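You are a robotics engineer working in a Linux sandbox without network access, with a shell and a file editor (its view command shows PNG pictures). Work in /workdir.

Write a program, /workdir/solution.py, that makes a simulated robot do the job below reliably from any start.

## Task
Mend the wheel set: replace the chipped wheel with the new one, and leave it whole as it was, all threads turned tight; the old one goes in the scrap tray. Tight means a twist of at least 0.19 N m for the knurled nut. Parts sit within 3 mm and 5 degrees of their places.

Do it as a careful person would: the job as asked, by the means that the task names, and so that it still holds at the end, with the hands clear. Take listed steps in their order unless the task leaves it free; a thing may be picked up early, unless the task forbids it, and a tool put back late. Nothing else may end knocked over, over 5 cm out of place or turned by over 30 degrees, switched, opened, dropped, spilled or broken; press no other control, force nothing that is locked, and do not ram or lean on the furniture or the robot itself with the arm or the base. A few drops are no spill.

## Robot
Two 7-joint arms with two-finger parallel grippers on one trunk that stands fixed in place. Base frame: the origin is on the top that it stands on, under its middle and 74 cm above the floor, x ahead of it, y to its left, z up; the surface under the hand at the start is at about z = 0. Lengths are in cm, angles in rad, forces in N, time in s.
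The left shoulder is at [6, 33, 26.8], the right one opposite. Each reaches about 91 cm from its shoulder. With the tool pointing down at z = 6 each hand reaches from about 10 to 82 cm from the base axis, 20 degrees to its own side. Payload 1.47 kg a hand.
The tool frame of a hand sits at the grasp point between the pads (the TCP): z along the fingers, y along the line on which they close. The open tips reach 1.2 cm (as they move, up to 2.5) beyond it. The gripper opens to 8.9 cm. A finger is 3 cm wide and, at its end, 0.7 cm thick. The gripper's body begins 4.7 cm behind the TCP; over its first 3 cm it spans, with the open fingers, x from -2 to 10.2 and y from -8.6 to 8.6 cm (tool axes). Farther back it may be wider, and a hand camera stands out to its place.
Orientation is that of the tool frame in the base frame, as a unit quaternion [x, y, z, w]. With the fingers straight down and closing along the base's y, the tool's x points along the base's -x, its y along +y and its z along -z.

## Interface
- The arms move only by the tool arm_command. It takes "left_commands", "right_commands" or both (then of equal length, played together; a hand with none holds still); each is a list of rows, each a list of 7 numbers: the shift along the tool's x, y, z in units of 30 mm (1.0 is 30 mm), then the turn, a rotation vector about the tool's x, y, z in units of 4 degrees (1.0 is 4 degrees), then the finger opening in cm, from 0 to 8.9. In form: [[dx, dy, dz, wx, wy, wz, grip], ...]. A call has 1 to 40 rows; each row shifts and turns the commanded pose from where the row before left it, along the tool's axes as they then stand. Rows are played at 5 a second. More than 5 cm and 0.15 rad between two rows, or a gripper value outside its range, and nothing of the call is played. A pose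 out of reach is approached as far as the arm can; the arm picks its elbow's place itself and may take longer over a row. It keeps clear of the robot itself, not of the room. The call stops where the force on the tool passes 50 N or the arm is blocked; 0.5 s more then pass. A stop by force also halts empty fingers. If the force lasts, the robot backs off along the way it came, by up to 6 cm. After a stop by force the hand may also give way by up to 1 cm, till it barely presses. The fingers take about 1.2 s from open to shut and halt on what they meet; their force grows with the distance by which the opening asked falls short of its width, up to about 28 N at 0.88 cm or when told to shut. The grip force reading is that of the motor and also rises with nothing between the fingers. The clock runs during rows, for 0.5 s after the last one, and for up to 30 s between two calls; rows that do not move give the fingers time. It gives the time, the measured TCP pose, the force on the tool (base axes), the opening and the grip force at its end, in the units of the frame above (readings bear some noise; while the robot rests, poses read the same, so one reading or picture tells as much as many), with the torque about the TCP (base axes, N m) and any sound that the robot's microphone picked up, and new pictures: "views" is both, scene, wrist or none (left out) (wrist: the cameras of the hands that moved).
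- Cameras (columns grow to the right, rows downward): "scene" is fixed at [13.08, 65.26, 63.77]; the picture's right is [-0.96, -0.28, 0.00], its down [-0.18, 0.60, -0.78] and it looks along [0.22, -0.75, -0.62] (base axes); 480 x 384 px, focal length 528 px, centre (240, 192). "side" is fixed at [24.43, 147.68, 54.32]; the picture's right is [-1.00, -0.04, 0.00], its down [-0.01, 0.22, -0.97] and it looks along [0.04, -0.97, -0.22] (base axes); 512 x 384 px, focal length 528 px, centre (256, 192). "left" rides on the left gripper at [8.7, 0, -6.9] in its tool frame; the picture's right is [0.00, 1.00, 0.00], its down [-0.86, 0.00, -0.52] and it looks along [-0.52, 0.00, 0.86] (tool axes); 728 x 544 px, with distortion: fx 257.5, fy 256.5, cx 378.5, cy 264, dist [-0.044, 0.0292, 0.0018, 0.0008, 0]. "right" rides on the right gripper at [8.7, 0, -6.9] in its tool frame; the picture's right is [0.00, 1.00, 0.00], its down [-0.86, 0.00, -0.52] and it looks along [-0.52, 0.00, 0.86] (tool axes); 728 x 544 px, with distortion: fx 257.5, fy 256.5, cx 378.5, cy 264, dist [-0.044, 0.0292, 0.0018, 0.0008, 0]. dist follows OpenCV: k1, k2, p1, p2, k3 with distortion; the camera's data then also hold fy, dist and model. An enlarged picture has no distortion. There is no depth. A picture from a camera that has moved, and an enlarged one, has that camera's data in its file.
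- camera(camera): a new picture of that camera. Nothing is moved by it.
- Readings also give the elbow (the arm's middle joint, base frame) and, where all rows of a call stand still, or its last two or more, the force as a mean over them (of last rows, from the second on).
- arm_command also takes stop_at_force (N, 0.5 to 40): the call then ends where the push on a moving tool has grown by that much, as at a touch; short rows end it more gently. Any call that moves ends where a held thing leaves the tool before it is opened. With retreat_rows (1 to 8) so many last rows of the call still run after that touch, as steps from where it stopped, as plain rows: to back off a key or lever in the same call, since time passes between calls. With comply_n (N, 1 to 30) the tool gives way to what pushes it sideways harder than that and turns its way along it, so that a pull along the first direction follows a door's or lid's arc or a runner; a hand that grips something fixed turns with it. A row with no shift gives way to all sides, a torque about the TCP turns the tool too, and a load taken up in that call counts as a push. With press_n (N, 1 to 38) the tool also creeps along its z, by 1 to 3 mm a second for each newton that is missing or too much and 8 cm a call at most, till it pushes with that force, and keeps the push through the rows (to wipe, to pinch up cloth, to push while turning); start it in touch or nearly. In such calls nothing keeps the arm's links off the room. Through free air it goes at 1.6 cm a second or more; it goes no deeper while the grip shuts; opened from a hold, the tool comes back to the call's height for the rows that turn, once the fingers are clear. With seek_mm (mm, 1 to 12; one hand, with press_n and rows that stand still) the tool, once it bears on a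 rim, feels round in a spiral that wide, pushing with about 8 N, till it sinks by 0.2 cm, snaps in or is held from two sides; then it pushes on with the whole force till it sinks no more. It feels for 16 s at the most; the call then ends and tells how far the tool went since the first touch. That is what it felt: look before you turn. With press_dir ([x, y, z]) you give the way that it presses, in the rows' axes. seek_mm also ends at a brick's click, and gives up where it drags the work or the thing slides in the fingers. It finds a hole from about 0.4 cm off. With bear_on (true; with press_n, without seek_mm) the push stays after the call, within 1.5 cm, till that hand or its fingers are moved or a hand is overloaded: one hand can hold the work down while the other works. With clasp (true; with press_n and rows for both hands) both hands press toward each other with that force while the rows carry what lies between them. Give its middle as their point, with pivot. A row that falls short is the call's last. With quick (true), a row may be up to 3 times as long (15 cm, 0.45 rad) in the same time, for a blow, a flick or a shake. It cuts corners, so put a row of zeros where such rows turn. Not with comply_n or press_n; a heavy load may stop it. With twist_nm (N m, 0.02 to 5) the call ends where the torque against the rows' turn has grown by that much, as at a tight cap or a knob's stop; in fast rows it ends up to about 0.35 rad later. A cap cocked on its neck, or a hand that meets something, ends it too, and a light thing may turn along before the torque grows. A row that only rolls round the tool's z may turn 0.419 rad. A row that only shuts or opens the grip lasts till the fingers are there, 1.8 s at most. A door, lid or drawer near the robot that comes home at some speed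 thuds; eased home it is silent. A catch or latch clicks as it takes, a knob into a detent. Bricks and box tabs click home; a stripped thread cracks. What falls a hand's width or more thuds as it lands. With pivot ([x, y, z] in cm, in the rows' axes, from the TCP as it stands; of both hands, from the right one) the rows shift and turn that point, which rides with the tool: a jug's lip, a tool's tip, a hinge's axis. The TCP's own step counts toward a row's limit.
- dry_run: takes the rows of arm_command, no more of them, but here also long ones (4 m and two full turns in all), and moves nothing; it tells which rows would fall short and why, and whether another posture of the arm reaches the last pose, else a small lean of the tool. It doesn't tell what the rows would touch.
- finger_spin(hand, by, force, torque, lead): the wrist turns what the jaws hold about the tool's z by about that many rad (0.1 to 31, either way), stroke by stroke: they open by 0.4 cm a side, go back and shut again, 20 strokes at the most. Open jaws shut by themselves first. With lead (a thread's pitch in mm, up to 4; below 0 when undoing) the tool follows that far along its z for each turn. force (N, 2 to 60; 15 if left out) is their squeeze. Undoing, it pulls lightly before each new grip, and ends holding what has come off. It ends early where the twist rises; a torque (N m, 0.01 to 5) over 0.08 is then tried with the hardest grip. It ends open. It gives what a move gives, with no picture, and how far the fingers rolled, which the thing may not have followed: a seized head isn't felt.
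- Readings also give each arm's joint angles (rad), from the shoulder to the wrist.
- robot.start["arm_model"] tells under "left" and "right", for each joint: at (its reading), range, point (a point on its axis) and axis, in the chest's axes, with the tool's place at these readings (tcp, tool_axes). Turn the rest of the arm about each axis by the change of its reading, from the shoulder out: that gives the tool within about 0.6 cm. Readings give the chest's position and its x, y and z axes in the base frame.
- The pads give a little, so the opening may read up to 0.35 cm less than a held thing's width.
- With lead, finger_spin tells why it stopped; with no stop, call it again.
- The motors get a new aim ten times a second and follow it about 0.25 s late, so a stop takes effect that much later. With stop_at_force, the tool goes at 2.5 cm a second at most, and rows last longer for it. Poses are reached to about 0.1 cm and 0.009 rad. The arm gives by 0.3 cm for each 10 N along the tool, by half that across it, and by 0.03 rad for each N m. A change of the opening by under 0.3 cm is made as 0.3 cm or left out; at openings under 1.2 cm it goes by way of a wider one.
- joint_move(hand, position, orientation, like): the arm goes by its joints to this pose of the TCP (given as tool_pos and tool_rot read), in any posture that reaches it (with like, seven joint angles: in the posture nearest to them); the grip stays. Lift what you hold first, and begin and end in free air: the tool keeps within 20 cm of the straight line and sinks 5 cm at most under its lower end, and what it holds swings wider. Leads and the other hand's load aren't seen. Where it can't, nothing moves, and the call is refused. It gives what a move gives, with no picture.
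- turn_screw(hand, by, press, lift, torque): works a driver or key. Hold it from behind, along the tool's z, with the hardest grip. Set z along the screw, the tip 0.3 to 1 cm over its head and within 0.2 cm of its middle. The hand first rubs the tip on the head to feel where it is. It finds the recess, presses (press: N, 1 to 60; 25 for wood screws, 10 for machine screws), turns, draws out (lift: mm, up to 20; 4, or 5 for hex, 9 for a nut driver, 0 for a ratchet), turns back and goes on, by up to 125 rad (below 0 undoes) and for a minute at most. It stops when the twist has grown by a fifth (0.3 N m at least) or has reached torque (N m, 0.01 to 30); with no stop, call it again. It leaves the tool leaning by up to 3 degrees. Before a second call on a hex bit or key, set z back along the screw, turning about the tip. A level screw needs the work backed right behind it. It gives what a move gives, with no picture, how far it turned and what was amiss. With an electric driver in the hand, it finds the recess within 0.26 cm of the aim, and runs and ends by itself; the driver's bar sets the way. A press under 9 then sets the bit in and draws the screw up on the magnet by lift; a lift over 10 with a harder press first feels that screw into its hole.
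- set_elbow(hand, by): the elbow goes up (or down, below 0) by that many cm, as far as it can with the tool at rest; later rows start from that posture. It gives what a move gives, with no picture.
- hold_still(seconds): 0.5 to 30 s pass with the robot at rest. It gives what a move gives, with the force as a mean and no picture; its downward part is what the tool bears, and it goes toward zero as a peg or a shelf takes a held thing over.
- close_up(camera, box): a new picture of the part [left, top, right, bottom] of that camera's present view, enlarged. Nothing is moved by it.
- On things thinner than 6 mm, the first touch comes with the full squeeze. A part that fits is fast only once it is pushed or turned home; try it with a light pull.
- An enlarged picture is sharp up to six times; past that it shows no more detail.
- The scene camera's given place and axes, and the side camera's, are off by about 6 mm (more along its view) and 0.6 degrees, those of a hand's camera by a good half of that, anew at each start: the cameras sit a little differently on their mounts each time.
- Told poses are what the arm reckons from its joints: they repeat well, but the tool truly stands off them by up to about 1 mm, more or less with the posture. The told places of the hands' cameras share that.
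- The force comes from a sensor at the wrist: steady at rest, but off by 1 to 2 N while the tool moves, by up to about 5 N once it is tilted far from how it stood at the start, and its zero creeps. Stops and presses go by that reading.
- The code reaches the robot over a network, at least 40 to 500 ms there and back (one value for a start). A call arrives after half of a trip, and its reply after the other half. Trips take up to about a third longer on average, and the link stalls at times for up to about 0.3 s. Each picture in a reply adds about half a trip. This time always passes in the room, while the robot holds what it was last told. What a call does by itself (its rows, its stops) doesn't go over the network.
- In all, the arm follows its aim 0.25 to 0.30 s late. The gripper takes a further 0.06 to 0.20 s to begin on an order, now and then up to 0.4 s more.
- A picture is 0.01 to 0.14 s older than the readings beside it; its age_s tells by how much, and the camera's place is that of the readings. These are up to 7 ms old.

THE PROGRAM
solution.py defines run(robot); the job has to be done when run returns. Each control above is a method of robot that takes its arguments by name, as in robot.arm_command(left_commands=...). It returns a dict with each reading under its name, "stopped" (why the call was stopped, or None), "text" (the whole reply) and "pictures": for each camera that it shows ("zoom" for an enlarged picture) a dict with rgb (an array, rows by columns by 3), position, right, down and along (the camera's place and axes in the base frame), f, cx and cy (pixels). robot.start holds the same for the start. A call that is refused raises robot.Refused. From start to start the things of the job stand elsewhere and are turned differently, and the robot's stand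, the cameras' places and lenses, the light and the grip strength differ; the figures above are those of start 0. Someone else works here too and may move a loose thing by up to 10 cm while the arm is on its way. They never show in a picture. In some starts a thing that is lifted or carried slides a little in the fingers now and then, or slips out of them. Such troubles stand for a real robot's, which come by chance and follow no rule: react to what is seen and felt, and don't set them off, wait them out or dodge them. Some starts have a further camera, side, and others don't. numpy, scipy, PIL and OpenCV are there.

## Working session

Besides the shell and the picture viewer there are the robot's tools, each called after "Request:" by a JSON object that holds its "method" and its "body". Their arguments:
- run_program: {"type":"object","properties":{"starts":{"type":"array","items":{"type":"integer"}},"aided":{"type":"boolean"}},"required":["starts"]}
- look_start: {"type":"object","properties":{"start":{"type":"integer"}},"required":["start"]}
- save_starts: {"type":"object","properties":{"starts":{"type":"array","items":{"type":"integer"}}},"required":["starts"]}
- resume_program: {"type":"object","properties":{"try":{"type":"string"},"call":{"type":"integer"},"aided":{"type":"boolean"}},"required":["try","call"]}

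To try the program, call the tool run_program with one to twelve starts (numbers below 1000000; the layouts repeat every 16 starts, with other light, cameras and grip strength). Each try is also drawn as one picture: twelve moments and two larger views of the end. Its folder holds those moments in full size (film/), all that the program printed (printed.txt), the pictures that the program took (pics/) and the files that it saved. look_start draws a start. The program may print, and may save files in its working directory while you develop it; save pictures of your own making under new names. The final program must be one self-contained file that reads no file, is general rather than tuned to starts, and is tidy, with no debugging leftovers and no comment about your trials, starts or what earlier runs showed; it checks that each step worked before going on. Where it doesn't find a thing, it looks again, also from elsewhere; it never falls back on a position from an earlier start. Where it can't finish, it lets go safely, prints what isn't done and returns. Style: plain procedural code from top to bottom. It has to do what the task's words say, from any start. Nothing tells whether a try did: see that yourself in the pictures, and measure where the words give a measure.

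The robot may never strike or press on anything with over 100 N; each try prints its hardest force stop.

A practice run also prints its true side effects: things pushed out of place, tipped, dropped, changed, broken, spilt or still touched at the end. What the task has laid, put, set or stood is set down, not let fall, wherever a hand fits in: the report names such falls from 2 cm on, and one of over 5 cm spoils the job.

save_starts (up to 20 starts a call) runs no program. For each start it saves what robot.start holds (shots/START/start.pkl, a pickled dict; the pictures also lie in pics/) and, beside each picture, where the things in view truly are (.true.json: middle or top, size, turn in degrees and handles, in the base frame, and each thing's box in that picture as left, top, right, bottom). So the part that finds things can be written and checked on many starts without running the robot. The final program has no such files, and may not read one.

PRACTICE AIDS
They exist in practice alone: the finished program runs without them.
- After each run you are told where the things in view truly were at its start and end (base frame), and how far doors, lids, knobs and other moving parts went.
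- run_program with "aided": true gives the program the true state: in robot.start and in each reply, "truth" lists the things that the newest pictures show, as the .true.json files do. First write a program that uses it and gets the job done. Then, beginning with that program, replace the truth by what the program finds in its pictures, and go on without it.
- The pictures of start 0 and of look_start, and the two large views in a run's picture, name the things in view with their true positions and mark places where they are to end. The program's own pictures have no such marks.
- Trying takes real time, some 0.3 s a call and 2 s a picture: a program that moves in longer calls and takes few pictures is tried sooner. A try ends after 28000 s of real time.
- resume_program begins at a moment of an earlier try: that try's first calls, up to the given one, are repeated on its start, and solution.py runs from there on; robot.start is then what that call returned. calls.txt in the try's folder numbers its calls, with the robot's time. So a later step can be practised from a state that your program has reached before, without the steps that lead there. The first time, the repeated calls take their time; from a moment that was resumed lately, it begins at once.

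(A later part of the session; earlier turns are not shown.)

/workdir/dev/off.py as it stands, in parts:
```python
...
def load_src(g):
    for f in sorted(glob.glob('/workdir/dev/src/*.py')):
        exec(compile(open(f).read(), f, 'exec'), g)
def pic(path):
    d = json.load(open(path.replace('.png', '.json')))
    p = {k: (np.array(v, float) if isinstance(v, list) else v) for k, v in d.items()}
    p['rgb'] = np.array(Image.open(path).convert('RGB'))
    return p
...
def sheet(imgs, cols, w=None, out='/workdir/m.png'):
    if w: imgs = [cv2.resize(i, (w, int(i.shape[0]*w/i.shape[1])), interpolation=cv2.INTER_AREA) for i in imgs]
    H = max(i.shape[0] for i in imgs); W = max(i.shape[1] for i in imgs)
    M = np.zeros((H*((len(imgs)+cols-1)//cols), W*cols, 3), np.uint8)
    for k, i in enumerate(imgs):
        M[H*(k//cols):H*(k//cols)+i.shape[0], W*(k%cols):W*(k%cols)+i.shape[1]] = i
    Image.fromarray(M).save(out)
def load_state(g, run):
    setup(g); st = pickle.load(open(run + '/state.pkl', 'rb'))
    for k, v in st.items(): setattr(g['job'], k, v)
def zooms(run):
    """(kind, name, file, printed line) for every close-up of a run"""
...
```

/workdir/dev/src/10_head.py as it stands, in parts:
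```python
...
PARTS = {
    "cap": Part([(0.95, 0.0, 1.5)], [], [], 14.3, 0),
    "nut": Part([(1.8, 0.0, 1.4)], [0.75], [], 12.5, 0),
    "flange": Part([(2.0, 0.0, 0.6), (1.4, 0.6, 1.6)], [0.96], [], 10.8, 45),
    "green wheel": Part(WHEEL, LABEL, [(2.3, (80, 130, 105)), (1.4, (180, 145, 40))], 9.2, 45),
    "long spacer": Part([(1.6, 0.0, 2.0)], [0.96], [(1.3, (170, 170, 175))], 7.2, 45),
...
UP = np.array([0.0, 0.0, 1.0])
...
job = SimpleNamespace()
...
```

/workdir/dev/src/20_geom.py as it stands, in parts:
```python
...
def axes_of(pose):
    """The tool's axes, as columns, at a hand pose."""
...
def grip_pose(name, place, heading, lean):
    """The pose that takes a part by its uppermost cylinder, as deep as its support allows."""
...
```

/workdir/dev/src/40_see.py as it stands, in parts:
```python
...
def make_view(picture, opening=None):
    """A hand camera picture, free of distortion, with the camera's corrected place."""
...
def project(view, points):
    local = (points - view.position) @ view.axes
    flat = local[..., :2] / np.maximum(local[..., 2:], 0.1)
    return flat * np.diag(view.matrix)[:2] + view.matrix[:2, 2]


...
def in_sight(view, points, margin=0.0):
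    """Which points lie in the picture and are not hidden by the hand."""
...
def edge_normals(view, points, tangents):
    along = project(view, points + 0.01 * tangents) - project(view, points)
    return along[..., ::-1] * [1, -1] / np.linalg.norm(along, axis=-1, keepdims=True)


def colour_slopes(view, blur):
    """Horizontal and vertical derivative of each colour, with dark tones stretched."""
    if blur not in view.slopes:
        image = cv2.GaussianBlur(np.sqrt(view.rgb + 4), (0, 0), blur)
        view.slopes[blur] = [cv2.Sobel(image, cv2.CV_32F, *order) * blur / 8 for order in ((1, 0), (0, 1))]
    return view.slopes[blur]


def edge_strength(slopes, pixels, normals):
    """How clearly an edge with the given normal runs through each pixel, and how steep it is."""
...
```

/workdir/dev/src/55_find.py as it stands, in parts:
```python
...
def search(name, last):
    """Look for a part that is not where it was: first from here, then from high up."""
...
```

View /workdir/start0/pics/000_scene.png

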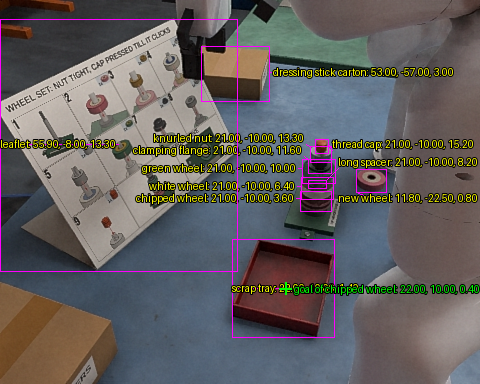

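```bash
cd /workdir; grep -v "dry NO" runs/015_start23/printed.txt | cut -c1-230 | head -150
```

```text
# 1 park_right_arm t6 [46.28, 0.81, 35.97] az-180/0 F [-0.1, -0.1, -0.1] Tz 0.0 o 8.87 0.1 q [ 0.1  0.2 -0.   1.5 -2.4]  
# 3 overview<survey t7 [46.29, 0.8, 35.96] az-180/0 F [0.0, -0.2, -0.1] Tz 0.0 o 8.87 0.1 q [ 0.1  0.2 -0.   1.5 -2.4]  
# 4 overview<survey t9 [27.95, 8.01, 33.0] az-180/0 F [0.2, -0.3, -0.3] Tz -0.02 o 0.0 22.2 q [-0.3  0.1  0.4  1.7 -2.3]  
# 5 camera overview<survey
# 7 overview<survey t11 [28.02, 7.99, 33.02] az-160/30 F [0.0, -0.5, -0.3] Tz -0.03 o 0.0 22.7 q [-0.3  0.1  0.4  1.7 -2.3]  
# 8 overview<survey t15 [20.99, -12.07, 32.92] az-160/30 F [0.1, -0.4, -0.3] Tz -0.02 o 0.0 22.7 q [-0.5  0.7  0.7  0.9 -0.9]  
# 9 camera overview<survey
# 11 overview<survey t17 [21.02, -12.07, 32.92] az-90/30 F [0.2, -0.2, -0.5] Tz -0.03 o 0.0 22.8 q [-0.5  0.7  0.7  0.9 -0.9]  
# 12 overview<survey t20 [28.02, -21.98, 32.97] az-90/30 F [-0.3, 0.0, -0.6] Tz 0.01 o 0.0 22.6 q [ 0.3  0.7  0.3  1.1 -1.3]  
# 13 camera overview<survey
# 15 overview<survey t22 [28.07, -21.96, 33.0] az-130/30 F [0.1, -0.6, -0.5] Tz -0.04 o 0.0 23.2 q [ 0.3  0.7  0.3  1.2 -1.3]  
# 16 overview<survey t25 [23.92, 14.03, 33.0] az-130/30 F [0.4, -0.2, -0.1] Tz -0.02 o 0.0 22.6 q [-1.2  0.3  0.5  1.4 -0.8]  
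# 17 camera overview<survey
# 18 close_up close_view<calibrate<survey
# 20 travel<calibrate<survey t33 [21.55, -9.41, 19.93] az-60/20 F [0.1, -1.0, -0.4] Tz -0.09 o 8.87 0.1 q [ 0.1  0.3  0.8  1.2 -2.2]  
# 21 close_up close_view<calibrate<survey
# 23 travel<calibrate<survey t36 [21.29, -9.16, 20.0] az-150/45 F [0.1, -0.9, -0.7] Tz -0.03 o 8.87 0.1 q [-0.3  0.4  1.3  0.6 -1.8]  
# 24 close_up close_view<calibrate<survey
# 26 travel<calibrate<survey t45 [21.09, -9.69, 20.92] az-105/45 F [0.2, -0.5, -0.3] Tz -0.01 o 8.87 0.1 q [-0.9  1.3  0.9  1.4  1.9]  
# 27 close_up close_view<calibrate<survey
# 29 travel<calibrate<survey t49 [21.14, -9.72, 20.94] az80/0 F [0.4, -0.1, -0.2] Tz 0.0 o 8.87 0.0 q [-0.7  1.4  0.7  1.3  0.8]  
# 30 close_up close_view<calibrate<survey
# 32 travel<calibrate<survey t53 [21.09, -9.7, 20.92] az5/0 F [0.3, -0.8, -0.4] Tz -0.01 o 8.87 0.0 q [-0.3  1.4  0.4  1.1 -0.3]  
# 33 close_up close_view<calibrate<survey
spindle [21.06 -9.94  0.  ] tray [22.   10.25  0.  ] {'new wheel': array([  8.9, -14. ,   0. ])} [-0.13 -0.07 -0.12] 0.9991566951652112
# 35 travel<spindle_heading<grip_on_spindle t64 [21.06, -9.9, 20.03] az-70/0 F [-0.2, -0.8, -0.3] Tz 0.0 o 3.65 0.0 q [-0.3  1.5  0.4  1.1 -0.3]  
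# 36 close_up close_view<inspect<grip_on_spindle
   inspect cap [21.05 -9.95 14.3 ] off [-0.02 -0.01] support 1.00 True
   seat cap [21.05 -9.95 14.3 ]
# 37 lower<grip_on_spindle<pull_cap t67 [21.07, -9.96, 16.94] az-71/0 F [0.1, -0.8, -0.3] Tz 0.01 o 3.65 0.0 q [-0.3  1.6  0.4  1.  -0.3]  
# 38 set_fingers<take_hold<grip_on_spindle t68 [21.04, -9.97, 16.95] az-71/0 F [-1.1, -1.1, -0.1] Tz 0.0 o 1.88 27.8 q [-0.3  1.6  0.4  1.  -0.3]  
# 39 pull_cap t73 [21.07, -9.96, 19.8] az-71/0 F [0.2, -0.4, -0.7] Tz -0.01 o 1.88 27.8 q [-0.3  1.5  0.4  1.1 -0.3]  ['heard: pop']
# 40 close_up close_view<gauge<pull_cap
   gauge cap shift [-0.06  0.05  0.1 ] world [-0.06  0.04 -0.1 ] pitch -0.7 support 0.90
# 42 travel<set_down<put_aside t77 [28.73, -17.5, 6.03] az-71/0 F [0.0, -0.2, -0.4] Tz 0.0 o 1.88 28.0 q [-0.8  2.1  0.8  1.  -0. ]  
# 43 close_up close_view<gauge<set_down
   gauge cap shift [-0.    0.01 -0.  ] world [-0.01 -0.    0.  ] pitch -0.6 support 0.95
# 44 lower<set_down<put_aside t80 [28.63, -17.5, 3.47] az-36/0 F [-0.3, -0.3, -0.2] Tz 0.0 o 1.88 28.2 q [-0.9  2.2  0.9  1.  -0. ]  
# 45 lower<set_down<put_aside t82 [28.67, -17.55, 2.66] az-36/0 F [0.0, -0.4, 0.1] Tz 0.0 o 1.88 27.2 q [-0.9  2.2  0.9  0.9 -0. ] TOUCH 8 : 
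   set_down cap [ 28.59 -17.52  -0.09]
# 46 set_fingers<let_go<set_down t84 [28.67, -17.55, 2.66] az-36/0 F [0.0, -0.5, -0.4] Tz 0.01 o 3.6 0.1 q [-0.9  2.2  0.9  0.9 -0. ]  
# 47 rise<set_down<put_aside t86 [28.59, -17.51, 6.69] az-36/0 F [-0.4, -0.6, -0.4] Tz -0.01 o 3.6 0.1 q [-0.8  2.1  0.8  1.   0. ]  
# 48 close_up close_view<inspect<set_down
   inspect cap [ 28.69 -17.53  -0.  ] off [ 0.1  -0.01] support 0.99 True
# 50 travel<spindle_heading<grip_on_spindle t90 [21.04, -9.97, 19.91] az-36/0 F [-0.2, -0.7, -0.6] Tz 0.0 o 5.28 0.1 q [-0.3  1.5  0.4  1.1 -0.3]  
# 51 close_up close_view<inspect<grip_on_spindle
   inspect nut [21.02 -9.84 12.5 ] off [-0.04  0.09] support 0.61 True
   seat nut [21.02 -9.84 12.5 ]
# 52 lower<grip_on_spindle<unscrew_nut t93 [21.05, -9.88, 14.94] az-71/0 F [-0.5, -0.8, -0.4] Tz 0.0 o 5.28 0.1 q [-0.3  1.7  0.4  0.9 -0.3]  
# 53 set_fingers<take_hold<grip_on_spindle t96 [21.02, -9.89, 14.95] az-71/0 F [-0.4, -0.8, -0.2] Tz 0.0 o 3.57 27.4 q [-0.3  1.7  0.4  0.9 -0.3]  
# 56 regrip<unscrew_nut t99 [21.03, -9.91, 14.95] az-71/0 F [0.1, -0.5, -0.5] Tz -0.01 o 4.76 0.1 q [-0.1  2.   0.1  0.9 -2.5]  
# 57 set_fingers<take_hold<regrip t100 [21.03, -9.95, 14.94] az-209/0 F [-0.9, -3.1, -0.5] Tz 0.03 o 3.57 28.1 q [-0.1  2.   0.1  0.9 -2.5]  
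# 58 unscrew_nut t105 [21.05, -9.95, 15.12] az-209/0 F [0.9, -1.9, -8.8] Tz 0.03 o 3.57 28.1 q [-0.9  1.5  0.9  1.3  2.3]  
# 59 unscrew_nut t106 [21.05, -9.95, 15.12] az101/0 F [-1.4, 1.0, -1.7] Tz 0.03 o 3.57 28.3 q [-0.9  1.5  0.9  1.3  2.3]  
# 60 regrip<unscrew_nut t110 [21.03, -9.9, 15.07] az101/0 F [0.0, -0.4, -0.5] Tz 0.01 o 4.84 0.1 q [-0.1  2.1  0.1  0.9 -2.5]  
# 61 set_fingers<take_hold<regrip t112 [21.0, -9.95, 15.1] az-209/0 F [-0.2, -1.4, -0.1] Tz 0.0 o 3.6 28.4 q [-0.1  2.1  0.1  0.9 -2.5]  
# 62 unscrew_nut t117 [21.04, -9.94, 15.28] az-209/0 F [2.0, -3.0, -6.4] Tz -0.03 o 3.6 27.7 q [-0.9  1.5  0.9  1.2  2.3]  
# 63 unscrew_nut t118 [21.04, -9.94, 15.28] az101/0 F [-0.3, -0.4, -0.1] Tz 0.03 o 3.6 28.0 q [-0.9  1.5  0.9  1.2  2.3]  
# 64 regrip<unscrew_nut t122 [21.04, -9.94, 15.25] az101/0 F [-0.3, -0.9, 0.0] Tz 0.0 o 4.76 0.2 q [-0.1  2.   0.1  0.9 -2.5]  
# 65 set_fingers<take_hold<regrip t124 [20.99, -9.95, 15.24] az-209/0 F [-0.7, -2.1, 0.1] Tz 0.0 o 3.57 28.0 q [-0.1  2.   0.1  0.9 -2.5]  
# 66 unscrew_nut t129 [21.03, -9.94, 15.37] az-209/0 F [1.7, -3.1, -6.4] Tz 0.01 o 3.57 28.4 q [-0.8  1.5  0.9  1.2  2.4]  
# 67 unscrew_nut t130 [21.03, -9.94, 15.37] az101/0 F [-0.2, -0.4, -0.3] Tz 0.03 o 3.57 27.8 q [-0.8  1.5  0.9  1.2  2.3]  
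# 68 regrip<unscrew_nut t135 [21.05, -9.95, 15.34] az101/0 F [-0.4, -1.0, 0.2] Tz 0.0 o 4.76 0.0 q [-0.1  2.   0.1  0.9 -2.5]  
# 69 set_fingers<take_hold<regrip t136 [21.05, -9.99, 15.36] az-209/0 F [0.9, -5.0, 0.1] Tz 0.0 o 3.51 27.5 q [-0.1  2.   0.1  0.9 -2.5]  
# 70 unscrew_nut t141 [21.08, -9.96, 15.55] az-209/0 F [1.0, -4.3, -7.7] Tz -0.03 o 3.51 27.9 q [-0.8  1.5  0.9  1.2  2.4]  
# 71 unscrew_nut t142 [21.08, -9.95, 15.55] az101/0 F [1.2, -4.0, -2.3] Tz -0.03 o 3.51 27.8 q [-0.8  1.5  0.9  1.2  2.4]  
# 72 regrip<unscrew_nut t146 [21.06, -9.91, 15.52] az101/0 F [-0.2, -0.3, 0.0] Tz -0.01 o 4.84 0.0 q [-0.1  2.   0.1  0.9 -2.5]  
# 73 set_fingers<take_hold<regrip t148 [21.04, -9.95, 15.51] az-209/0 F [-1.3, -3.0, 0.2] Tz -0.02 o 3.51 27.9 q [-0.1  2.   0.1  0.9 -2.5]  
# 74 unscrew_nut t152 [21.04, -9.96, 15.68] az-209/0 F [0.9, -6.1, -7.8] Tz -0.04 o 3.51 27.8 q [-0.8  1.5  0.9  1.2  2.4]  
# 75 unscrew_nut t154 [21.04, -9.96, 15.68] az101/0 F [-0.6, -1.5, -0.6] Tz 0.02 o 3.51 27.3 q [-0.8  1.5  0.9  1.2  2.4]  
# 76 regrip<unscrew_nut t158 [21.07, -9.91, 15.65] az101/0 F [-0.3, -0.2, -0.3] Tz 0.0 o 4.76 0.1 q [-0.1  2.   0.1  0.9 -2.5]  
# 77 set_fingers<take_hold<regrip t160 [21.02, -9.94, 15.65] az-209/0 F [-0.7, -1.3, 0.1] Tz -0.02 o 3.57 27.8 q [-0.1  2.   0.1  0.9 -2.5]  
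# 78 unscrew_nut t164 [21.05, -9.91, 15.83] az-209/0 F [1.5, -3.4, -6.5] Tz -0.04 o 3.57 28.0 q [-0.8  1.5  0.9  1.2  2.4]  
# 79 unscrew_nut t165 [21.05, -9.91, 15.82] az101/0 F [-0.5, -0.3, -0.2] Tz -0.04 o 3.57 28.6 q [-0.8  1.5  0.9  1.2  2.4]  
# 80 regrip<unscrew_nut t170 [21.03, -9.87, 15.78] az101/0 F [-0.2, -0.3, -0.1] Tz 0.0 o 4.76 0.1 q [-0.1  2.   0.1  0.9 -2.5]  
# 81 set_fingers<take_hold<regrip t172 [21.01, -9.94, 15.8] az-209/0 F [-0.9, -3.2, -0.2] Tz 0.01 o 3.6 28.1 q [-0.1  2.   0.1  0.9 -2.5]  
# 82 unscrew_nut t176 [21.04, -9.91, 16.25] az-209/0 F [0.1, -0.4, -0.8] Tz 0.0 o 3.6 27.4 q [-0.7  1.5  0.8  1.2  2.4]  
# 83 lift_off<unscrew_nut t178 [21.03, -9.93, 19.04] az101/0 F [-0.2, -0.7, -1.2] Tz -0.01 o 3.6 27.6 q [-0.7  1.4  0.8  1.3  2.4]  
# 84 close_up close_view<gauge<lift_off
   gauge nut shift [-0.26 -0.    0.09] world [ 0.05 -0.25 -0.09] pitch -0.1 support 0.83
# 86 travel<set_down<put_aside t186 [27.24, -23.67, 5.67] az101/0 F [-0.2, -0.6, -1.3] Tz 0.0 o 3.6 27.8 q [-0.8  2.4  0.6  1.  -0.4]  
# 87 close_up close_view<gauge<set_down
   gauge nut shift [-0.   -0.01  0.  ] world [ 0.    0.01 -0.  ] pitch 0.3 support 0.81
# 88 lower<set_down<put_aside t189 [27.2, -23.66, 3.03] az-70/0 F [-0.2, -0.4, -0.9] Tz 0.0 o 3.6 27.7 q [-0.8  2.5  0.6  0.9 -0.4]  
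# 89 lower<set_down<put_aside t192 [27.22, -23.73, 2.44] az-70/0 F [-0.1, -0.6, -0.3] Tz 0.0 o 3.6 27.2 q [-0.8  2.5  0.6  0.9 -0.4] TOUCH 7 : 
   set_down nut [ 27.1  -23.46  -0.05]
# 90 set_fingers<let_go<set_down t193 [27.22, -23.72, 2.43] az-70/0 F [-0.2, -0.7, -0.5] Tz -0.01 o 5.28 0.0 q [-0.8  2.5  0.6  0.9 -0.4]  
# 91 rise<set_down<put_aside t195 [27.2, -23.68, 6.44] az-70/0 F [-0.4, -0.8, -0.2] Tz 0.0 o 5.28 0.1 q [-0.8  2.4  0.6  1.  -0.4]  
# 92 close_up close_view<inspect<set_down
   inspect nut [ 27.14 -23.58  -0.  ] off [ 0.04 -0.12] support 0.70 True
# 94 travel<spindle_heading<grip_on_spindle t199 [21.28, -9.1, 20.95] az-70/0 F [-0.2, -0.4, -0.4] Tz 0.01 o 4.47 0.1 q [ 0.6  2.1  0.1  0.2 -1. ]  
# 95 close_up close_view<inspect<grip_on_spindle
   inspect flange [21.07 -9.93 10.8 ] off [0.   0.01] support 0.66 True
   seat flange [21.07 -9.93 10.8 ]
# 96 lower<grip_on_spindle t204 [21.24, -9.15, 14.38] az-106/45 F [-0.5, -0.8, -0.5] Tz 0.02 o 4.47 0.0 q [ 0.6  1.7  0.1 -0.  -1.1]  
# 97 set_fingers<take_hold<grip_on_spindle t205 [21.25, -9.16, 14.38] az-106/45 F [-0.1, -1.1, -0.3] Tz 0.01 o 2.75 27.6 q [ 0.6  1.7  0.1 -0.  -1.1]  
# 98 lift_off t209 [21.24, -9.15, 20.16] az-106/45 F [-0.3, -0.6, -1.0] Tz 0.01 o 2.75 28.3 q [ 0.6  2.   0.2  0.2 -1. ]  
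# 99 close_up close_view<gauge<lift_off
   gauge flange shift [-0.28  0.05  0.37] world [-0.07 -0.05 -0.45] pitch 0.6 support 0.90
# 101 travel<set_down<put_aside t214 [12.39, -1.74, 7.25] az-106/45 F [-0.4, -0.6, -0.7] Tz 0.01 o 2.75 28.0 q [ 1.1  1.2 -1.8  0.3  0.1]  
# 102 close_up close_view<gauge<set_down
   gauge flange shift [0.   0.01 0.01] world [-0.01 -0.   -0.  ] pitch 0.5 support 0.90
# 103 lower<set_down<put_aside t217 [12.52, -1.74, 4.73] az-115/45 F [-0.5, -1.0, -1.1] Tz -0.01 o 2.75 27.8 q [ 1.2  1.1 -2.   0.3  0.2]  
# 104 lower<set_down<put_aside t220 [12.36, -1.71, 3.62] az-115/45 F [-0.2, -1.3, 0.2] Tz -0.01 o 2.75 27.6 q [ 1.3  1.1 -2.   0.3  0.2] TOUCH 10  
   set_down flange [11.97 -2.45 -0.42]
# 105 set_fingers<let_go<set_down t221 [12.51, -1.68, 3.6] az-115/45 F [-0.6, -0.7, -0.5] Tz 0.01 o 4.47 0.0 q [ 1.2  1.1 -2.   0.3  0.2]  
# 106 rise<set_down<put_aside t223 [12.45, -1.66, 7.57] az-115/45 F [-0.4, -0.7, -0.5] Tz -0.01 o 4.47 0.2 q [ 1.1  1.2 -1.8  0.3  0.1]  
# 107 close_up close_view<inspect<set_down
   inspect flange [12.01 -2.48 -0.  ] off [ 0.04 -0.03] support 0.63 True
# 109 travel<spindle_heading<grip_on_spindle t227 [21.26, -9.45, 19.95] az-115/45 F [-0.1, -1.0, -0.4] Tz -0.01 o 7.28 0.1 q [ 1.   1.7 -1.1  0.4 -0.1]  
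# 110 close_up close_view<inspect<grip_on_spindle
   inspect green wheel [21.03 -9.94  9.2 ] off [-0.03 -0.01] support 0.72 True
   seat green wheel [21.03 -9.94  9.2 ]
# 111 lower<grip_on_spindle t232 [21.25, -9.44, 11.86] az-106/45 F [-0.2, -0.4, 0.0] Tz 0.0 o 7.28 0.0 q [ 0.9  1.3 -1.4  0.1  0.1]  
# 112 set_fingers<take_hold<grip_on_spindle t234 [21.2, -9.42, 11.86] az-106/45 F [-0.5, -0.9, -0.3] Tz 0.01 o 5.6 27.3 q [ 0.9  1.3 -1.4  0.1  0.1]  
# 113 lift_off t238 [21.27, -9.41, 19.36] az-106/45 F [-0.2, -0.6, -1.1] Tz -0.01 o 5.6 27.3 q [ 1.   1.7 -1.1  0.4 -0.1]  
# 114 close_up close_view<gauge<lift_off
   gauge green wheel shift [-0.01  0.03  0.09] world [-0.04 -0.05 -0.07] pitch -0.2 support 0.89
# 116 travel<set_down<put_aside t242 [30.32, -30.43, 5.91] az-106/45 F [-0.6, -0.7, -1.0] Tz 0.04 o 5.6 27.3 q [ 1.3  1.1 -1.2  0.3 -0.2]  
# 117 close_up close_view<gauge<set_down
   gauge green wheel shift [ 0.   -0.    0.05] world [-0.01 -0.04 -0.03] pitch 3.0 support 0.93
# 118 lower<set_down<put_aside t245 [30.17, -30.35, 3.35] az-104/45 F [-0.1, -1.0, -1.2] Tz -0.02 o 5.6 27.0 q [ 1.3  1.  -1.2  0.2 -0.2]  
# 119 lower<set_down<put_aside t248 [30.23, -30.37, 2.72] az-104/45 F [-0.4, -0.7, 0.4] Tz -0.01 o 5.6 27.2 q [ 1.3  1.  -1.2  0.2 -0.2] TOUCH 8 : 
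   set_down green wheel [ 30.06 -30.97  -0.05]
# 120 set_fingers<let_go<set_down t249 [30.23, -30.37, 2.71] az-104/45 F [-0.4, -0.6, -0.1] Tz 0.02 o 7.31 0.1 q [ 1.3  1.  -1.2  0.2 -0.2]  
# 121 rise<set_down<put_aside t251 [30.2, -30.33, 6.71] az-104/45 F [-0.2, -0.8, -0.2] Tz -0.01 o 7.31 0.1 q [ 1.2  1.1 -1.2  0.3 -0.2]  
# 122 close_up close_view<inspect<set_down
   inspect green wheel [ 30.12 -30.89  -0.  ] off [0.06 0.08] support 0.86 True
# 124 travel<spindle_heading<grip_on_spindle t255 [21.29, -9.15, 20.26] az-104/45 F [-0.3, -0.5, -0.2] Tz 0.01 o 4.93 0.1 q [ 1.   1.7 -1.1  0.4 -0.1]  
# 125 close_up close_view<inspect<grip_on_spindle
   inspect long spacer [21.03 -9.88  7.2 ] off [-0.03  0.06] support 0.75 True
   seat long spacer [21.03 -9.88  7.2 ]
# 126 lower<grip_on_spindle t261 [21.28, -9.16, 10.22] az-106/45 F [-0.5, -0.4, 0.1] Tz 0.03 o 4.93 0.1 q [ 0.8  1.2 -1.5 -0.1  0.2]  
# 127 set_fingers<take_hold<grip_on_spindle t262 [21.23, -9.15, 10.24] az-106/45 F [-0.7, -0.4, -0.2] Tz 0.05 o 3.16 27.8 q [ 0.8  1.2 -1.5 -0.1  0.2]  
# 128 lift_off t267 [21.3, -9.17, 19.59] az-106/45 F [-0.6, -1.0, -1.2] Tz 0.03 o 3.16 28.4 q [ 1.   1.7 -1.1  0.4 -0.1]  
# 129 close_up close_view<gauge<lift_off
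   gauge long spacer shift [-0.23  0.07  0.28] world [-0.08 -0.02 -0.36] pitch 0.2 support 0.97
# 131 travel<set_down<put_aside t272 [20.34, -23.43, 6.75] az-106/45 F [-1.5, -1.0, -0.6] Tz -0.08 o 3.16 28.0 q [ 1.5  1.5 -0.8  1.3 -1.5]  
# 132 close_up close_view<gauge<set_down
   gauge long spacer shift [0.01 0.   0.  ] world [-0.01  0.    0.01] pitch 0.3 support 0.98
# 133 lower<set_down<put_aside t275 [20.39, -23.3, 4.06] az-171/45 F [-1.1, -0.9, -1.3] Tz -0.05 o 3.16 27.7 q [ 1.6  1.4 -0.8  1.3 -1.5]  
# 134 lower<set_down<put_aside t278 [20.35, -23.36, 3.06] az-171/45 F [-1.3, -0.7, 0.4] Tz -0.04 o 3.16 28.1 q [ 1.6  1.4 -0.8  1.3 -1.5] TOUCH 10  
   set_down long spacer [ 19.52 -23.47  -0.34]
# 135 set_fingers<let_go<set_down t280 [20.34, -23.36, 3.06] az-171/45 F [-1.2, -0.9, 0.0] Tz -0.06 o 4.87 0.0 q [ 1.6  1.4 -0.8  1.3 -1.5]  
# 136 rise<set_down<put_aside t281 [20.37, -23.34, 7.08] az-171/45 F [-1.4, -0.7, -0.2] Tz -0.06 o 4.87 0.1 q [ 1.5  1.4 -0.7  1.3 -1.5]  
# 137 close_up close_view<inspect<set_down
   inspect long spacer [ 19.57 -23.43  -0.  ] off [0.05 0.04] support 0.48 True
# 139 travel<spindle_heading<grip_on_spindle t286 [21.25, -9.32, 20.08] az-171/45 F [-0.6, -0.7, -0.4] Tz 0.04 o 7.28 0.1 q [ 1.   1.7 -1.   0.3 -0.2]  
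# 140 close_up close_view<inspect<grip_on_spindle
   inspect white wheel [21.02 -9.93  5.6 ] off [-0.04  0.01] support 0.82 True
```

View /workdir/runs/015_start23/film.png

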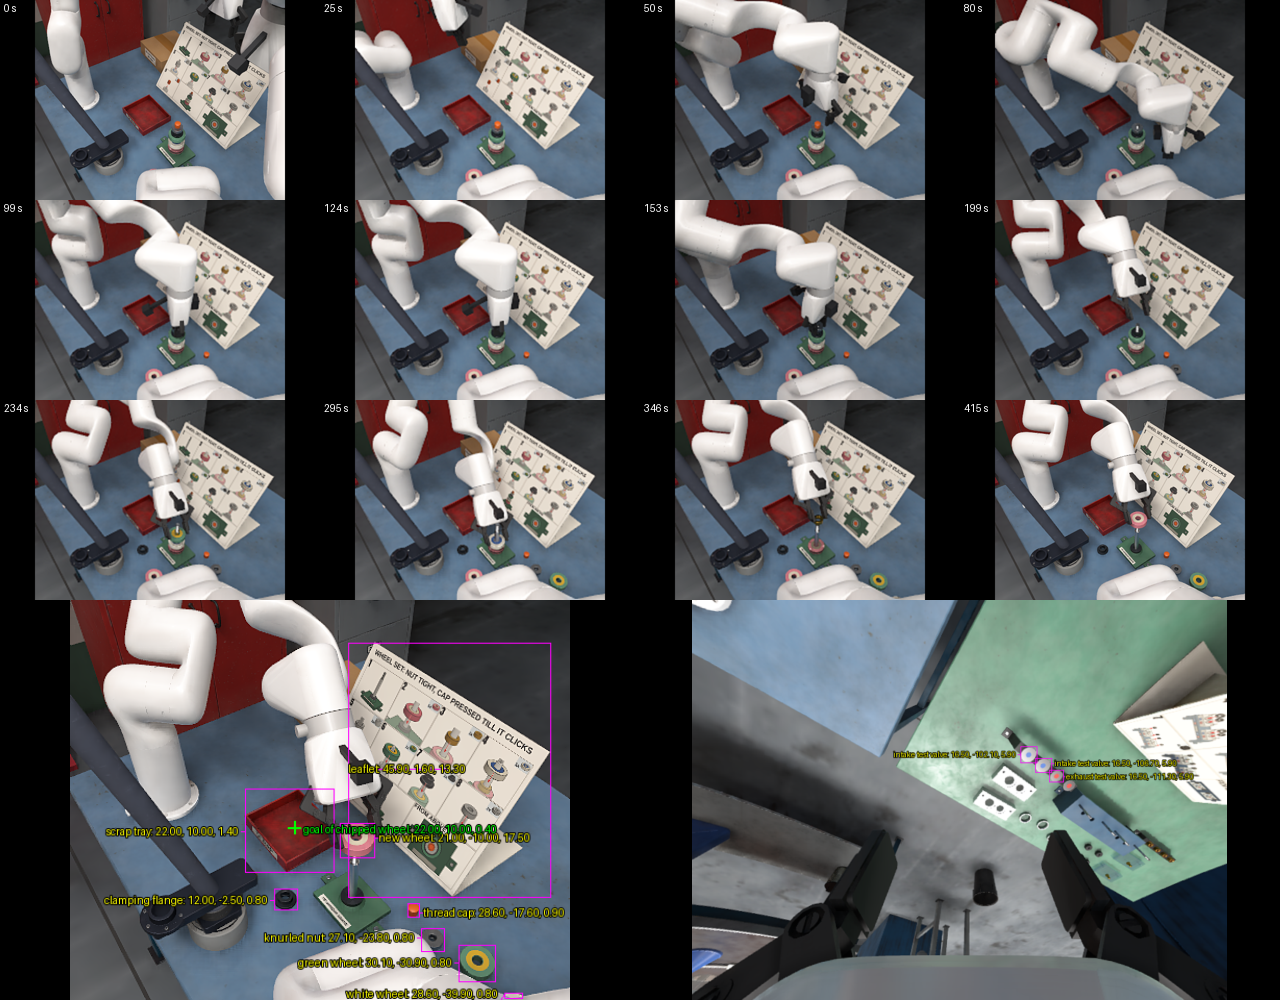

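```bash
cd /workdir; cat > dev/t6.py <<'E'
import sys, time, re; sys.path.insert(0,'/workdir/dev')
from off import *
load_src(globals())
run='runs/015_start23'; load_state(globals(),run)
imgs=[]
for kind,name,f,line,o,l in zooms(run):
    if name in sys.argv[1:]:
        v=make_view(pic(f),o); im=(255*(v.rgb/255)**0.6).astype(np.uint8); print(kind,name,f,l,line)
        imgs.append(im[40:500,110:620])
sheet(imgs,3,430)
E
rm -f m.png; python3 dev/t6.py nut flange | cut -c1-200
```

```text
inspect nut runs/015_start23/pics/063_zoom.png # 51 close_up close_view<inspect<grip_on_spindle    inspect nut [21.02 -9.84 12.5 ] off [-0.04  0.09] support 0.61 True
gauge nut runs/015_start23/pics/107_zoom.png # 84 close_up close_view<gauge<lift_off    gauge nut shift [-0.26 -0.    0.09] world [ 0.05 -0.25 -0.09] pitch -0.1 support 0.83
gauge nut runs/015_start23/pics/111_zoom.png # 87 close_up close_view<gauge<set_down    gauge nut shift [-0.   -0.01  0.  ] world [ 0.    0.01 -0.  ] pitch 0.3 support 0.81
inspect nut runs/015_start23/pics/116_zoom.png # 92 close_up close_view<inspect<set_down    inspect nut [ 27.14 -23.58  -0.  ] off [ 0.04 -0.12] support 0.70 True
inspect flange runs/015_start23/pics/120_zoom.png # 95 close_up close_view<inspect<grip_on_spindle    inspect flange [21.07 -9.93 10.8 ] off [0.   0.01] support 0.66 True
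gauge flange runs/015_start23/pics/124_zoom.png # 99 close_up close_view<gauge<lift_off    gauge flange shift [-0.28  0.05  0.37] world [-0.07 -0.05 -0.45] pitch 0.6 support 0.90
gauge flange runs/015_start23/pics/128_zoom.png # 102 close_up close_view<gauge<set_down    gauge flange shift [0.   0.01 0.01] world [-0.01 -0.   -0.  ] pitch 0.5 support 0.90
inspect flange runs/015_start23/pics/134_zoom.png # 107 close_up close_view<inspect<set_down    inspect flange [12.01 -2.48 -0.  ] off [ 0.04 -0.03] support 0.63 True
```

View /workdir/m.png

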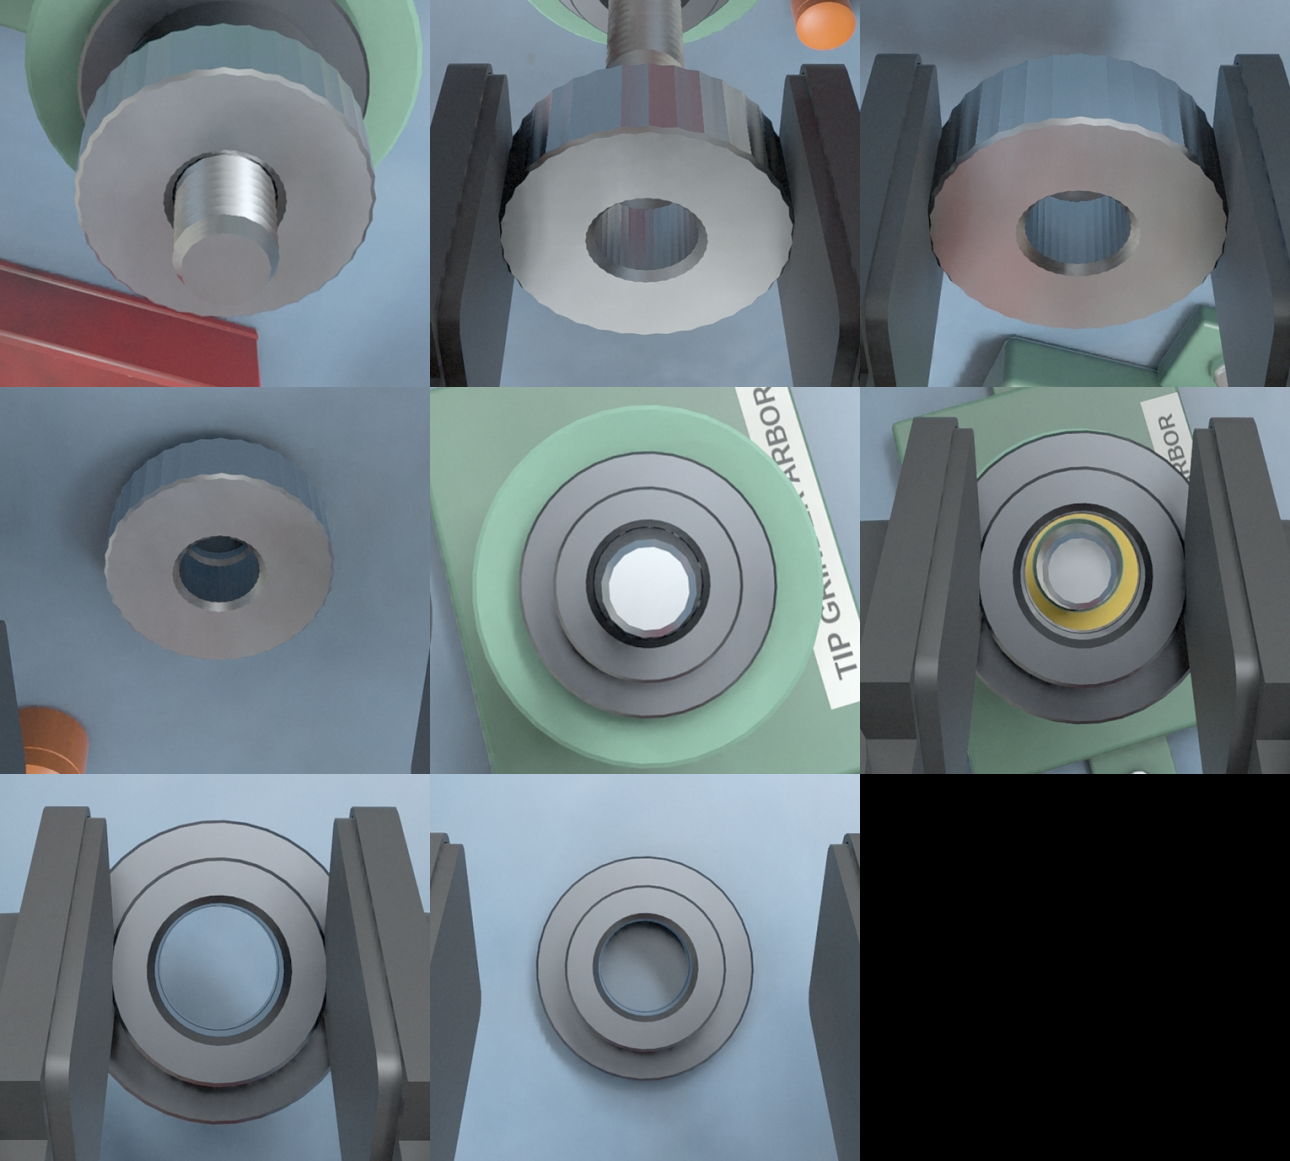

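```bash
cd /workdir; cat > dev/t7.py <<'E'
import sys, time, re; sys.path.insert(0,'/workdir/dev')
from off import *
load_src(globals())
run='runs/015_start23'; load_state(globals(),run)
Z=zooms(run)
def scoremap(v,c,half=None):
    a=np.linspace(0,2*np.pi,120,endpoint=False); out=np.stack([np.cos(a),np.sin(a),0*a],-1); tan=np.cross(UP,out)
    sl=colour_slopes(v,1.2)
    R=np.arange(0.4,3.0,0.01); H=np.arange(-0.6,2.6,0.02); S=np.zeros((len(H),len(R)))
    for i,h in enumerate(H):
        P=c+h*UP+R[:,None,None]*out
        n=edge_normals(v,P,np.broadcast_to(tan,P.shape)); w=in_sight(v,P,0.03)
        S[i]=(edge_strength(sl,project(v,P),n)[0]*w).sum(1)/np.maximum(w.sum(1),30)
    return R,H,S
for name in sys.argv[1:]:
  for kind,nm,f,line,o,l in Z:
    if nm==name and ('grip_on' in l or 'lift_off' in l or 'pull_cap' in l):
        v=make_view(pic(f),o)
        if kind=='inspect': c=job.spindle+PARTS[name].seat*UP
        else:
            m=re.search(r'world \[([^]]*)\]',line)
            off=(np.zeros(3)-grip_pose(name,np.zeros(3),0,PARTS[name].lean)[:3])@axes_of([0,0,0,0,PARTS[name].lean])
            c=v.tool+v.tool_axes@off
        R,H,S=scoremap(v,c)
        pk=np.argwhere((S==ndimage.maximum_filter(S,(15,7)))&(S>0.3))
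        print(name,kind,c,[(round(R[j],2),round(H[i],2),round(S[i,j],2)) for i,j in sorted(pk,key=lambda p:-S[p[0],p[1]])[:7]])
E
python3 dev/t7.py cap nut | sed 's/np.float64//g'
```

```text
cap inspect [21.062 -9.936 14.3  ] [((0.96), (1.48), (0.71)), ((1.79), (-0.32), (0.45)), ((0.95), (0.02), (0.45)), ((1.07), (1.28), (0.4))]
cap gauge [21.097 -9.901 17.184] [((0.95), (1.44), (0.62)), ((0.95), (-0.02), (0.44)), ((1.13), (1.26), (0.42)), ((1.65), (0.84), (0.39)), ((1.07), (1.32), (0.36)), ((1.26), (1.16), (0.3)), ((1.33), (1.1), (0.3))]
nut inspect [21.062 -9.936 12.5  ] [((1.8), (1.48), (0.62)), ((1.74), (1.54), (0.56)), ((0.74), (1.54), (0.49)), ((0.59), (1.4), (0.46)), ((0.49), (1.12), (0.37)), ((1.81), (0.42), (0.35))]
nut gauge [20.981 -9.921 16.547] [((0.73), (1.66), (0.76)), ((1.74), (1.68), (0.66)), ((0.65), (1.56), (0.54)), ((1.8), (1.62), (0.53)), ((2.32), (1.22), (0.33)), ((1.89), (1.54), (0.33)), ((1.82), (0.56), (0.32))]
```

```bash
cd /workdir; for r in 006 007 008 009 010; do echo == $r; sed -n '/^def run/,$p' runs/${r}_start0/solution.py | cut -c1-190 | head -60; done | head -170
```

```text
== 006
def run(robot):
    init(robot)
    side = robot.start['pictures']['side']
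    D = np.diag([-1.,1,-1])
    go([22,-62,38], D, h='right')
    V = frame(-90)
    go([21,-10,22], V, 4.0)
    go([21,-10,16.9], V, step=1)
    grip(0)
    shift([0,0,4], step=0.4)
    go([31,-20,20], V)
    go([31,-20,3.2], V)
    shift([0,0,-1.5], step=0.2, stop_at_force=3)
    grip(4)
    shift([0,0,18])
    go([21,-10,21], V, 4.6)
    call('arm_command', left_commands=turn_rows(2.2, 0, 4.6))
    go([21,-10,15.0], step=2)
    go([21,-10,15.0])
    z = 15.0
    for i in range(26):
        r = call('arm_command', 'undo', left_commands=[[0,0,0,0,0,0,0]]+turn_rows(-5.0, -0.2-0.13, 0)+[[0,0,0,0,0,0,0]]*2)
        if i%4==0 or i>16: zoom('side', side, [21,-10,15], 42)
        if r['left_force'][2] > -1.5 and i>3:
            S['grip']['left']=0
            r = shift([0,0,0.3])
            if r['left_force'][2] > -2: break
            shift([0,0,-0.3])
        call('arm_command', 'back', left_commands=[[0,0,0.2/3,0,0,0,0],[0,0,0,0,0,0,4.6]]+turn_rows(5.0, 0, 4.6))
    S['grip']['left']=0
    shift([0,0,2], step=0.5, views='wrist')
    zoom('side', side, [21,-10,15], 42)
== 007
def run(robot):
    init(robot)
    side = call('camera', camera='side')['pictures']['side']
    S['grip']['left']=0
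    C = [21,-10]
    V = frame(-90)
    shift([0,0,2])
    call('arm_command', left_commands=turn_rows(2.8, 0, 0))
    go([31,-27,20], V)
    go([31,-27,3.3], V)
    shift([0,0,-1.5], step=0.2, stop_at_force=3)
    grip(5.2); shift([0,0,18])
    # flange
    p,R = tcp_for(C, 11.4, 2.8, -90, 0)
    go(p+[0,0,6], R, 4.6); go(p, R, step=2, views='wrist'); grip(0)
    zoom('side', side, [21,-10,13], 42)
    shift([0,0,6], step=1, views='wrist')
    go([24,-30,20], V); go([24,-30,3.8], V)
    shift([0,0,-1.5], step=0.2, stop_at_force=3)
    grip(4.6); shift([0,0,19])
    for name, zb, w, slot in [('green',9.2,5.6,[32,-12]),('long',7.2,3.2,[32,-5]),('white',5.6,5.6,[32,2]),('short',4.4,3.2,[11,-13]),('old',2.8,5.6,[34,9])]:
        print(name)
        p,R = tcp_for(C, zb, w, -90, 45)
        top = np.array([p[0],p[1],20.])
        go(top, R, w+1.8)
        go(top, R, views='wrist')
        go(p+[0,0,1], R, step=2, stop_at_force=8)
        go(p, R, step=0.3, stop_at_force=5, views='wrist')
        grip(0, n=3)
        zoom('side', side, [21,-10,9], 60)
        r = go(top-[0,0,1], R, step=1.5, views='wrist')
        zoom('left', r['pictures']['left'], [21,-10,17], 90)
        q,R = tcp_for(slot, 0, w, -90, 45)
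        go([q[0],q[1],19], R)
        go(q+[0,0,0.6], R)
        shift([0,0,-1.5], step=0.2, stop_at_force=3)
        grip(w+1.8)
        shift([0,0,5], views='wrist')
        shift([0,0,12])
== 008
def run(robot):
    init(robot)
    side = call('camera', camera='side')['pictures']['side']
    S['grip']['left']=0
    r = call('camera', camera='left')
    zoom('left', r['pictures']['left'], [21,-10,16.5], 80)
    go([21,-10,18.8]); go([21,-10,18.8])
    shift([0,0,-4], step=0.2, stop_at_force=4)
    zoom('side', side, [21,-10,15], 42)
    for i in range(9):
        if i<5:
            r = call('arm_command', 'do', left_commands=[[0,0,0.15/3,0,0,0,0]]+turn_rows(5.0, 0.14, 0)+[[0,0,0,0,0,0,0]]*2, twist_nm=0.1)
            a = 5.0
        else:
            a = 0
            for k in range(10):
                r = call('arm_command', 'do', left_commands=[[0,0,(0.15 if k==0 else 0)/3,0,0,0,0]]+turn_rows(0.5, 0.014, 0, 10)+[[0,0,0,0,0,0,0]]*2, twist_nm=0.1)
                a += 0.5
                if r['stopped']: break
        if r['stopped']: break
        call('arm_command', 'back', left_commands=[[0,0,-0.15/3,0,0,0,0],[0,0,0,0,0,0,4.6]]+turn_rows(-a, 0, 4.6)+[[0,0,0,0,0,0,0]])
    zoom('side', side, [21,-10,15], 42)
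    for k in range(40):
        r = call('arm_command', 'tight', left_commands=turn_rows(0.02, 0, 0, 1)+[[0,0,0,0,0,0,0]]*2)
        if abs(r['left_ft_torque'][2])>0.9 or 'heard' in r['text']: break
    grip(4.6)
    shift([0,0,7])
    V = frame(-90)
    call('arm_command', left_commands=turn_rows(S['r']['left_joint angles'][6]+0.35, 0, 4.6))
    go([31,-20.1,20], V, 3.6)
    r = go([31,-20.1,2.7], V, views='wrist')
    zoom('left', r['pictures']['left'], [31,-20.1,1], 60)
    grip(0)
    shift([0,0,18])
    go([21,-10,19], V)
    r = go([21,-10,19], V, views='wrist')
    zoom('left', r['pictures']['left'], [21,-10,16.5], 60)
    shift([0,0,-3], step=0.2, stop_at_force=3)
    for k in range(14):
        r = shift([0,0,-0.15])
        if 'heard' in r['text']: print('HEARD')
        if r['left_force'][2] > 32: break
    zoom('side', side, [21,-10,15], 42)
    grip(4)
    shift([0,0,7])
    zoom('side', side, [21,-10,15], 42)
== 009
def run(robot):
    init(robot)
    side = call('camera', camera='side')['pictures']['side']
    S['grip']['left']=4
    grip(0)
    go([21,-10,19.0]); go([21,-10,19.0])
    shift([0,0,-1], step=0.2, stop_at_force=3)
    for k in range(14):
        r = shift([0,0,-0.15])
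        if r['left_force'][2] > 36: break
    zoom('side', side, [21,-10,15], 42)
    shift([0,0,4])
    shift([0,0,-5], step=0.2, stop_at_force=3)
    shift([0,0,4])
    grip(4)
    go([21,-10,16.9]); go([21,-10,16.9])
    grip(0)
    for k in range(16):
        r = shift([0,0,0.1])
        if 'heard' in r['text']: break
== 010
def run(robot):
    init(robot)
    side = call('camera', camera='side')['pictures']['side']
    S['grip']['left']=4
    grip(0)
    go([21,-10,19.0]); go([21,-10,19.0])
    shift([0,0,-1], step=0.2, stop_at_force=3)
    for k in range(14):
        r = shift([0,0,-0.15])
        if r['left_force'][2] > 36: break
    zoom('side', side, [21,-10,15], 42)
    shift([0,0,4])
    shift([0,0,-5], step=0.2, stop_at_force=3)
    shift([0,0,4])
    grip(4)
    go([21,-10,16.9]); go([21,-10,16.9])
    grip(0)
    for k in range(16):
        r = shift([0,0,0.1])
        if 'heard' in r['text']: break
```

```bash
cd /workdir; grep "dry NO" runs/015_start26/printed.txt | tail -32 | cut -c1-150; tail -5 runs/015_start26/printed.txt | cut -c1-200
```

```text
# 184 dry NO left hand would fall short: row 10, 11, 12, 13 (row 10: the arm would meet the other arm; short by 5.8 cm and 
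# 185 dry NO left hand would fall short: row 8, 9, 10, 11 (row 8: the arm would meet the other arm; short by 5.5 cm and 0.0
# 186 dry NO left hand would fall short: row 9, 10, 11, 12 (row 9: the arm would meet the other arm; short by 5.8 cm and 0.
# 187 dry NO left hand would fall short: row 10, 11, 12, 13 (row 10: the arm would meet the other arm; short by 1.2 cm and 
    pick_up(name, lean)
    ~~~~~~~^^^^^^^^^^^^
  File "solution.py", line 886, in pick_up
    raise Trouble(f"the hand cannot get at the {name}")
<run_path>.Trouble: the hand cannot get at the new wheel
```

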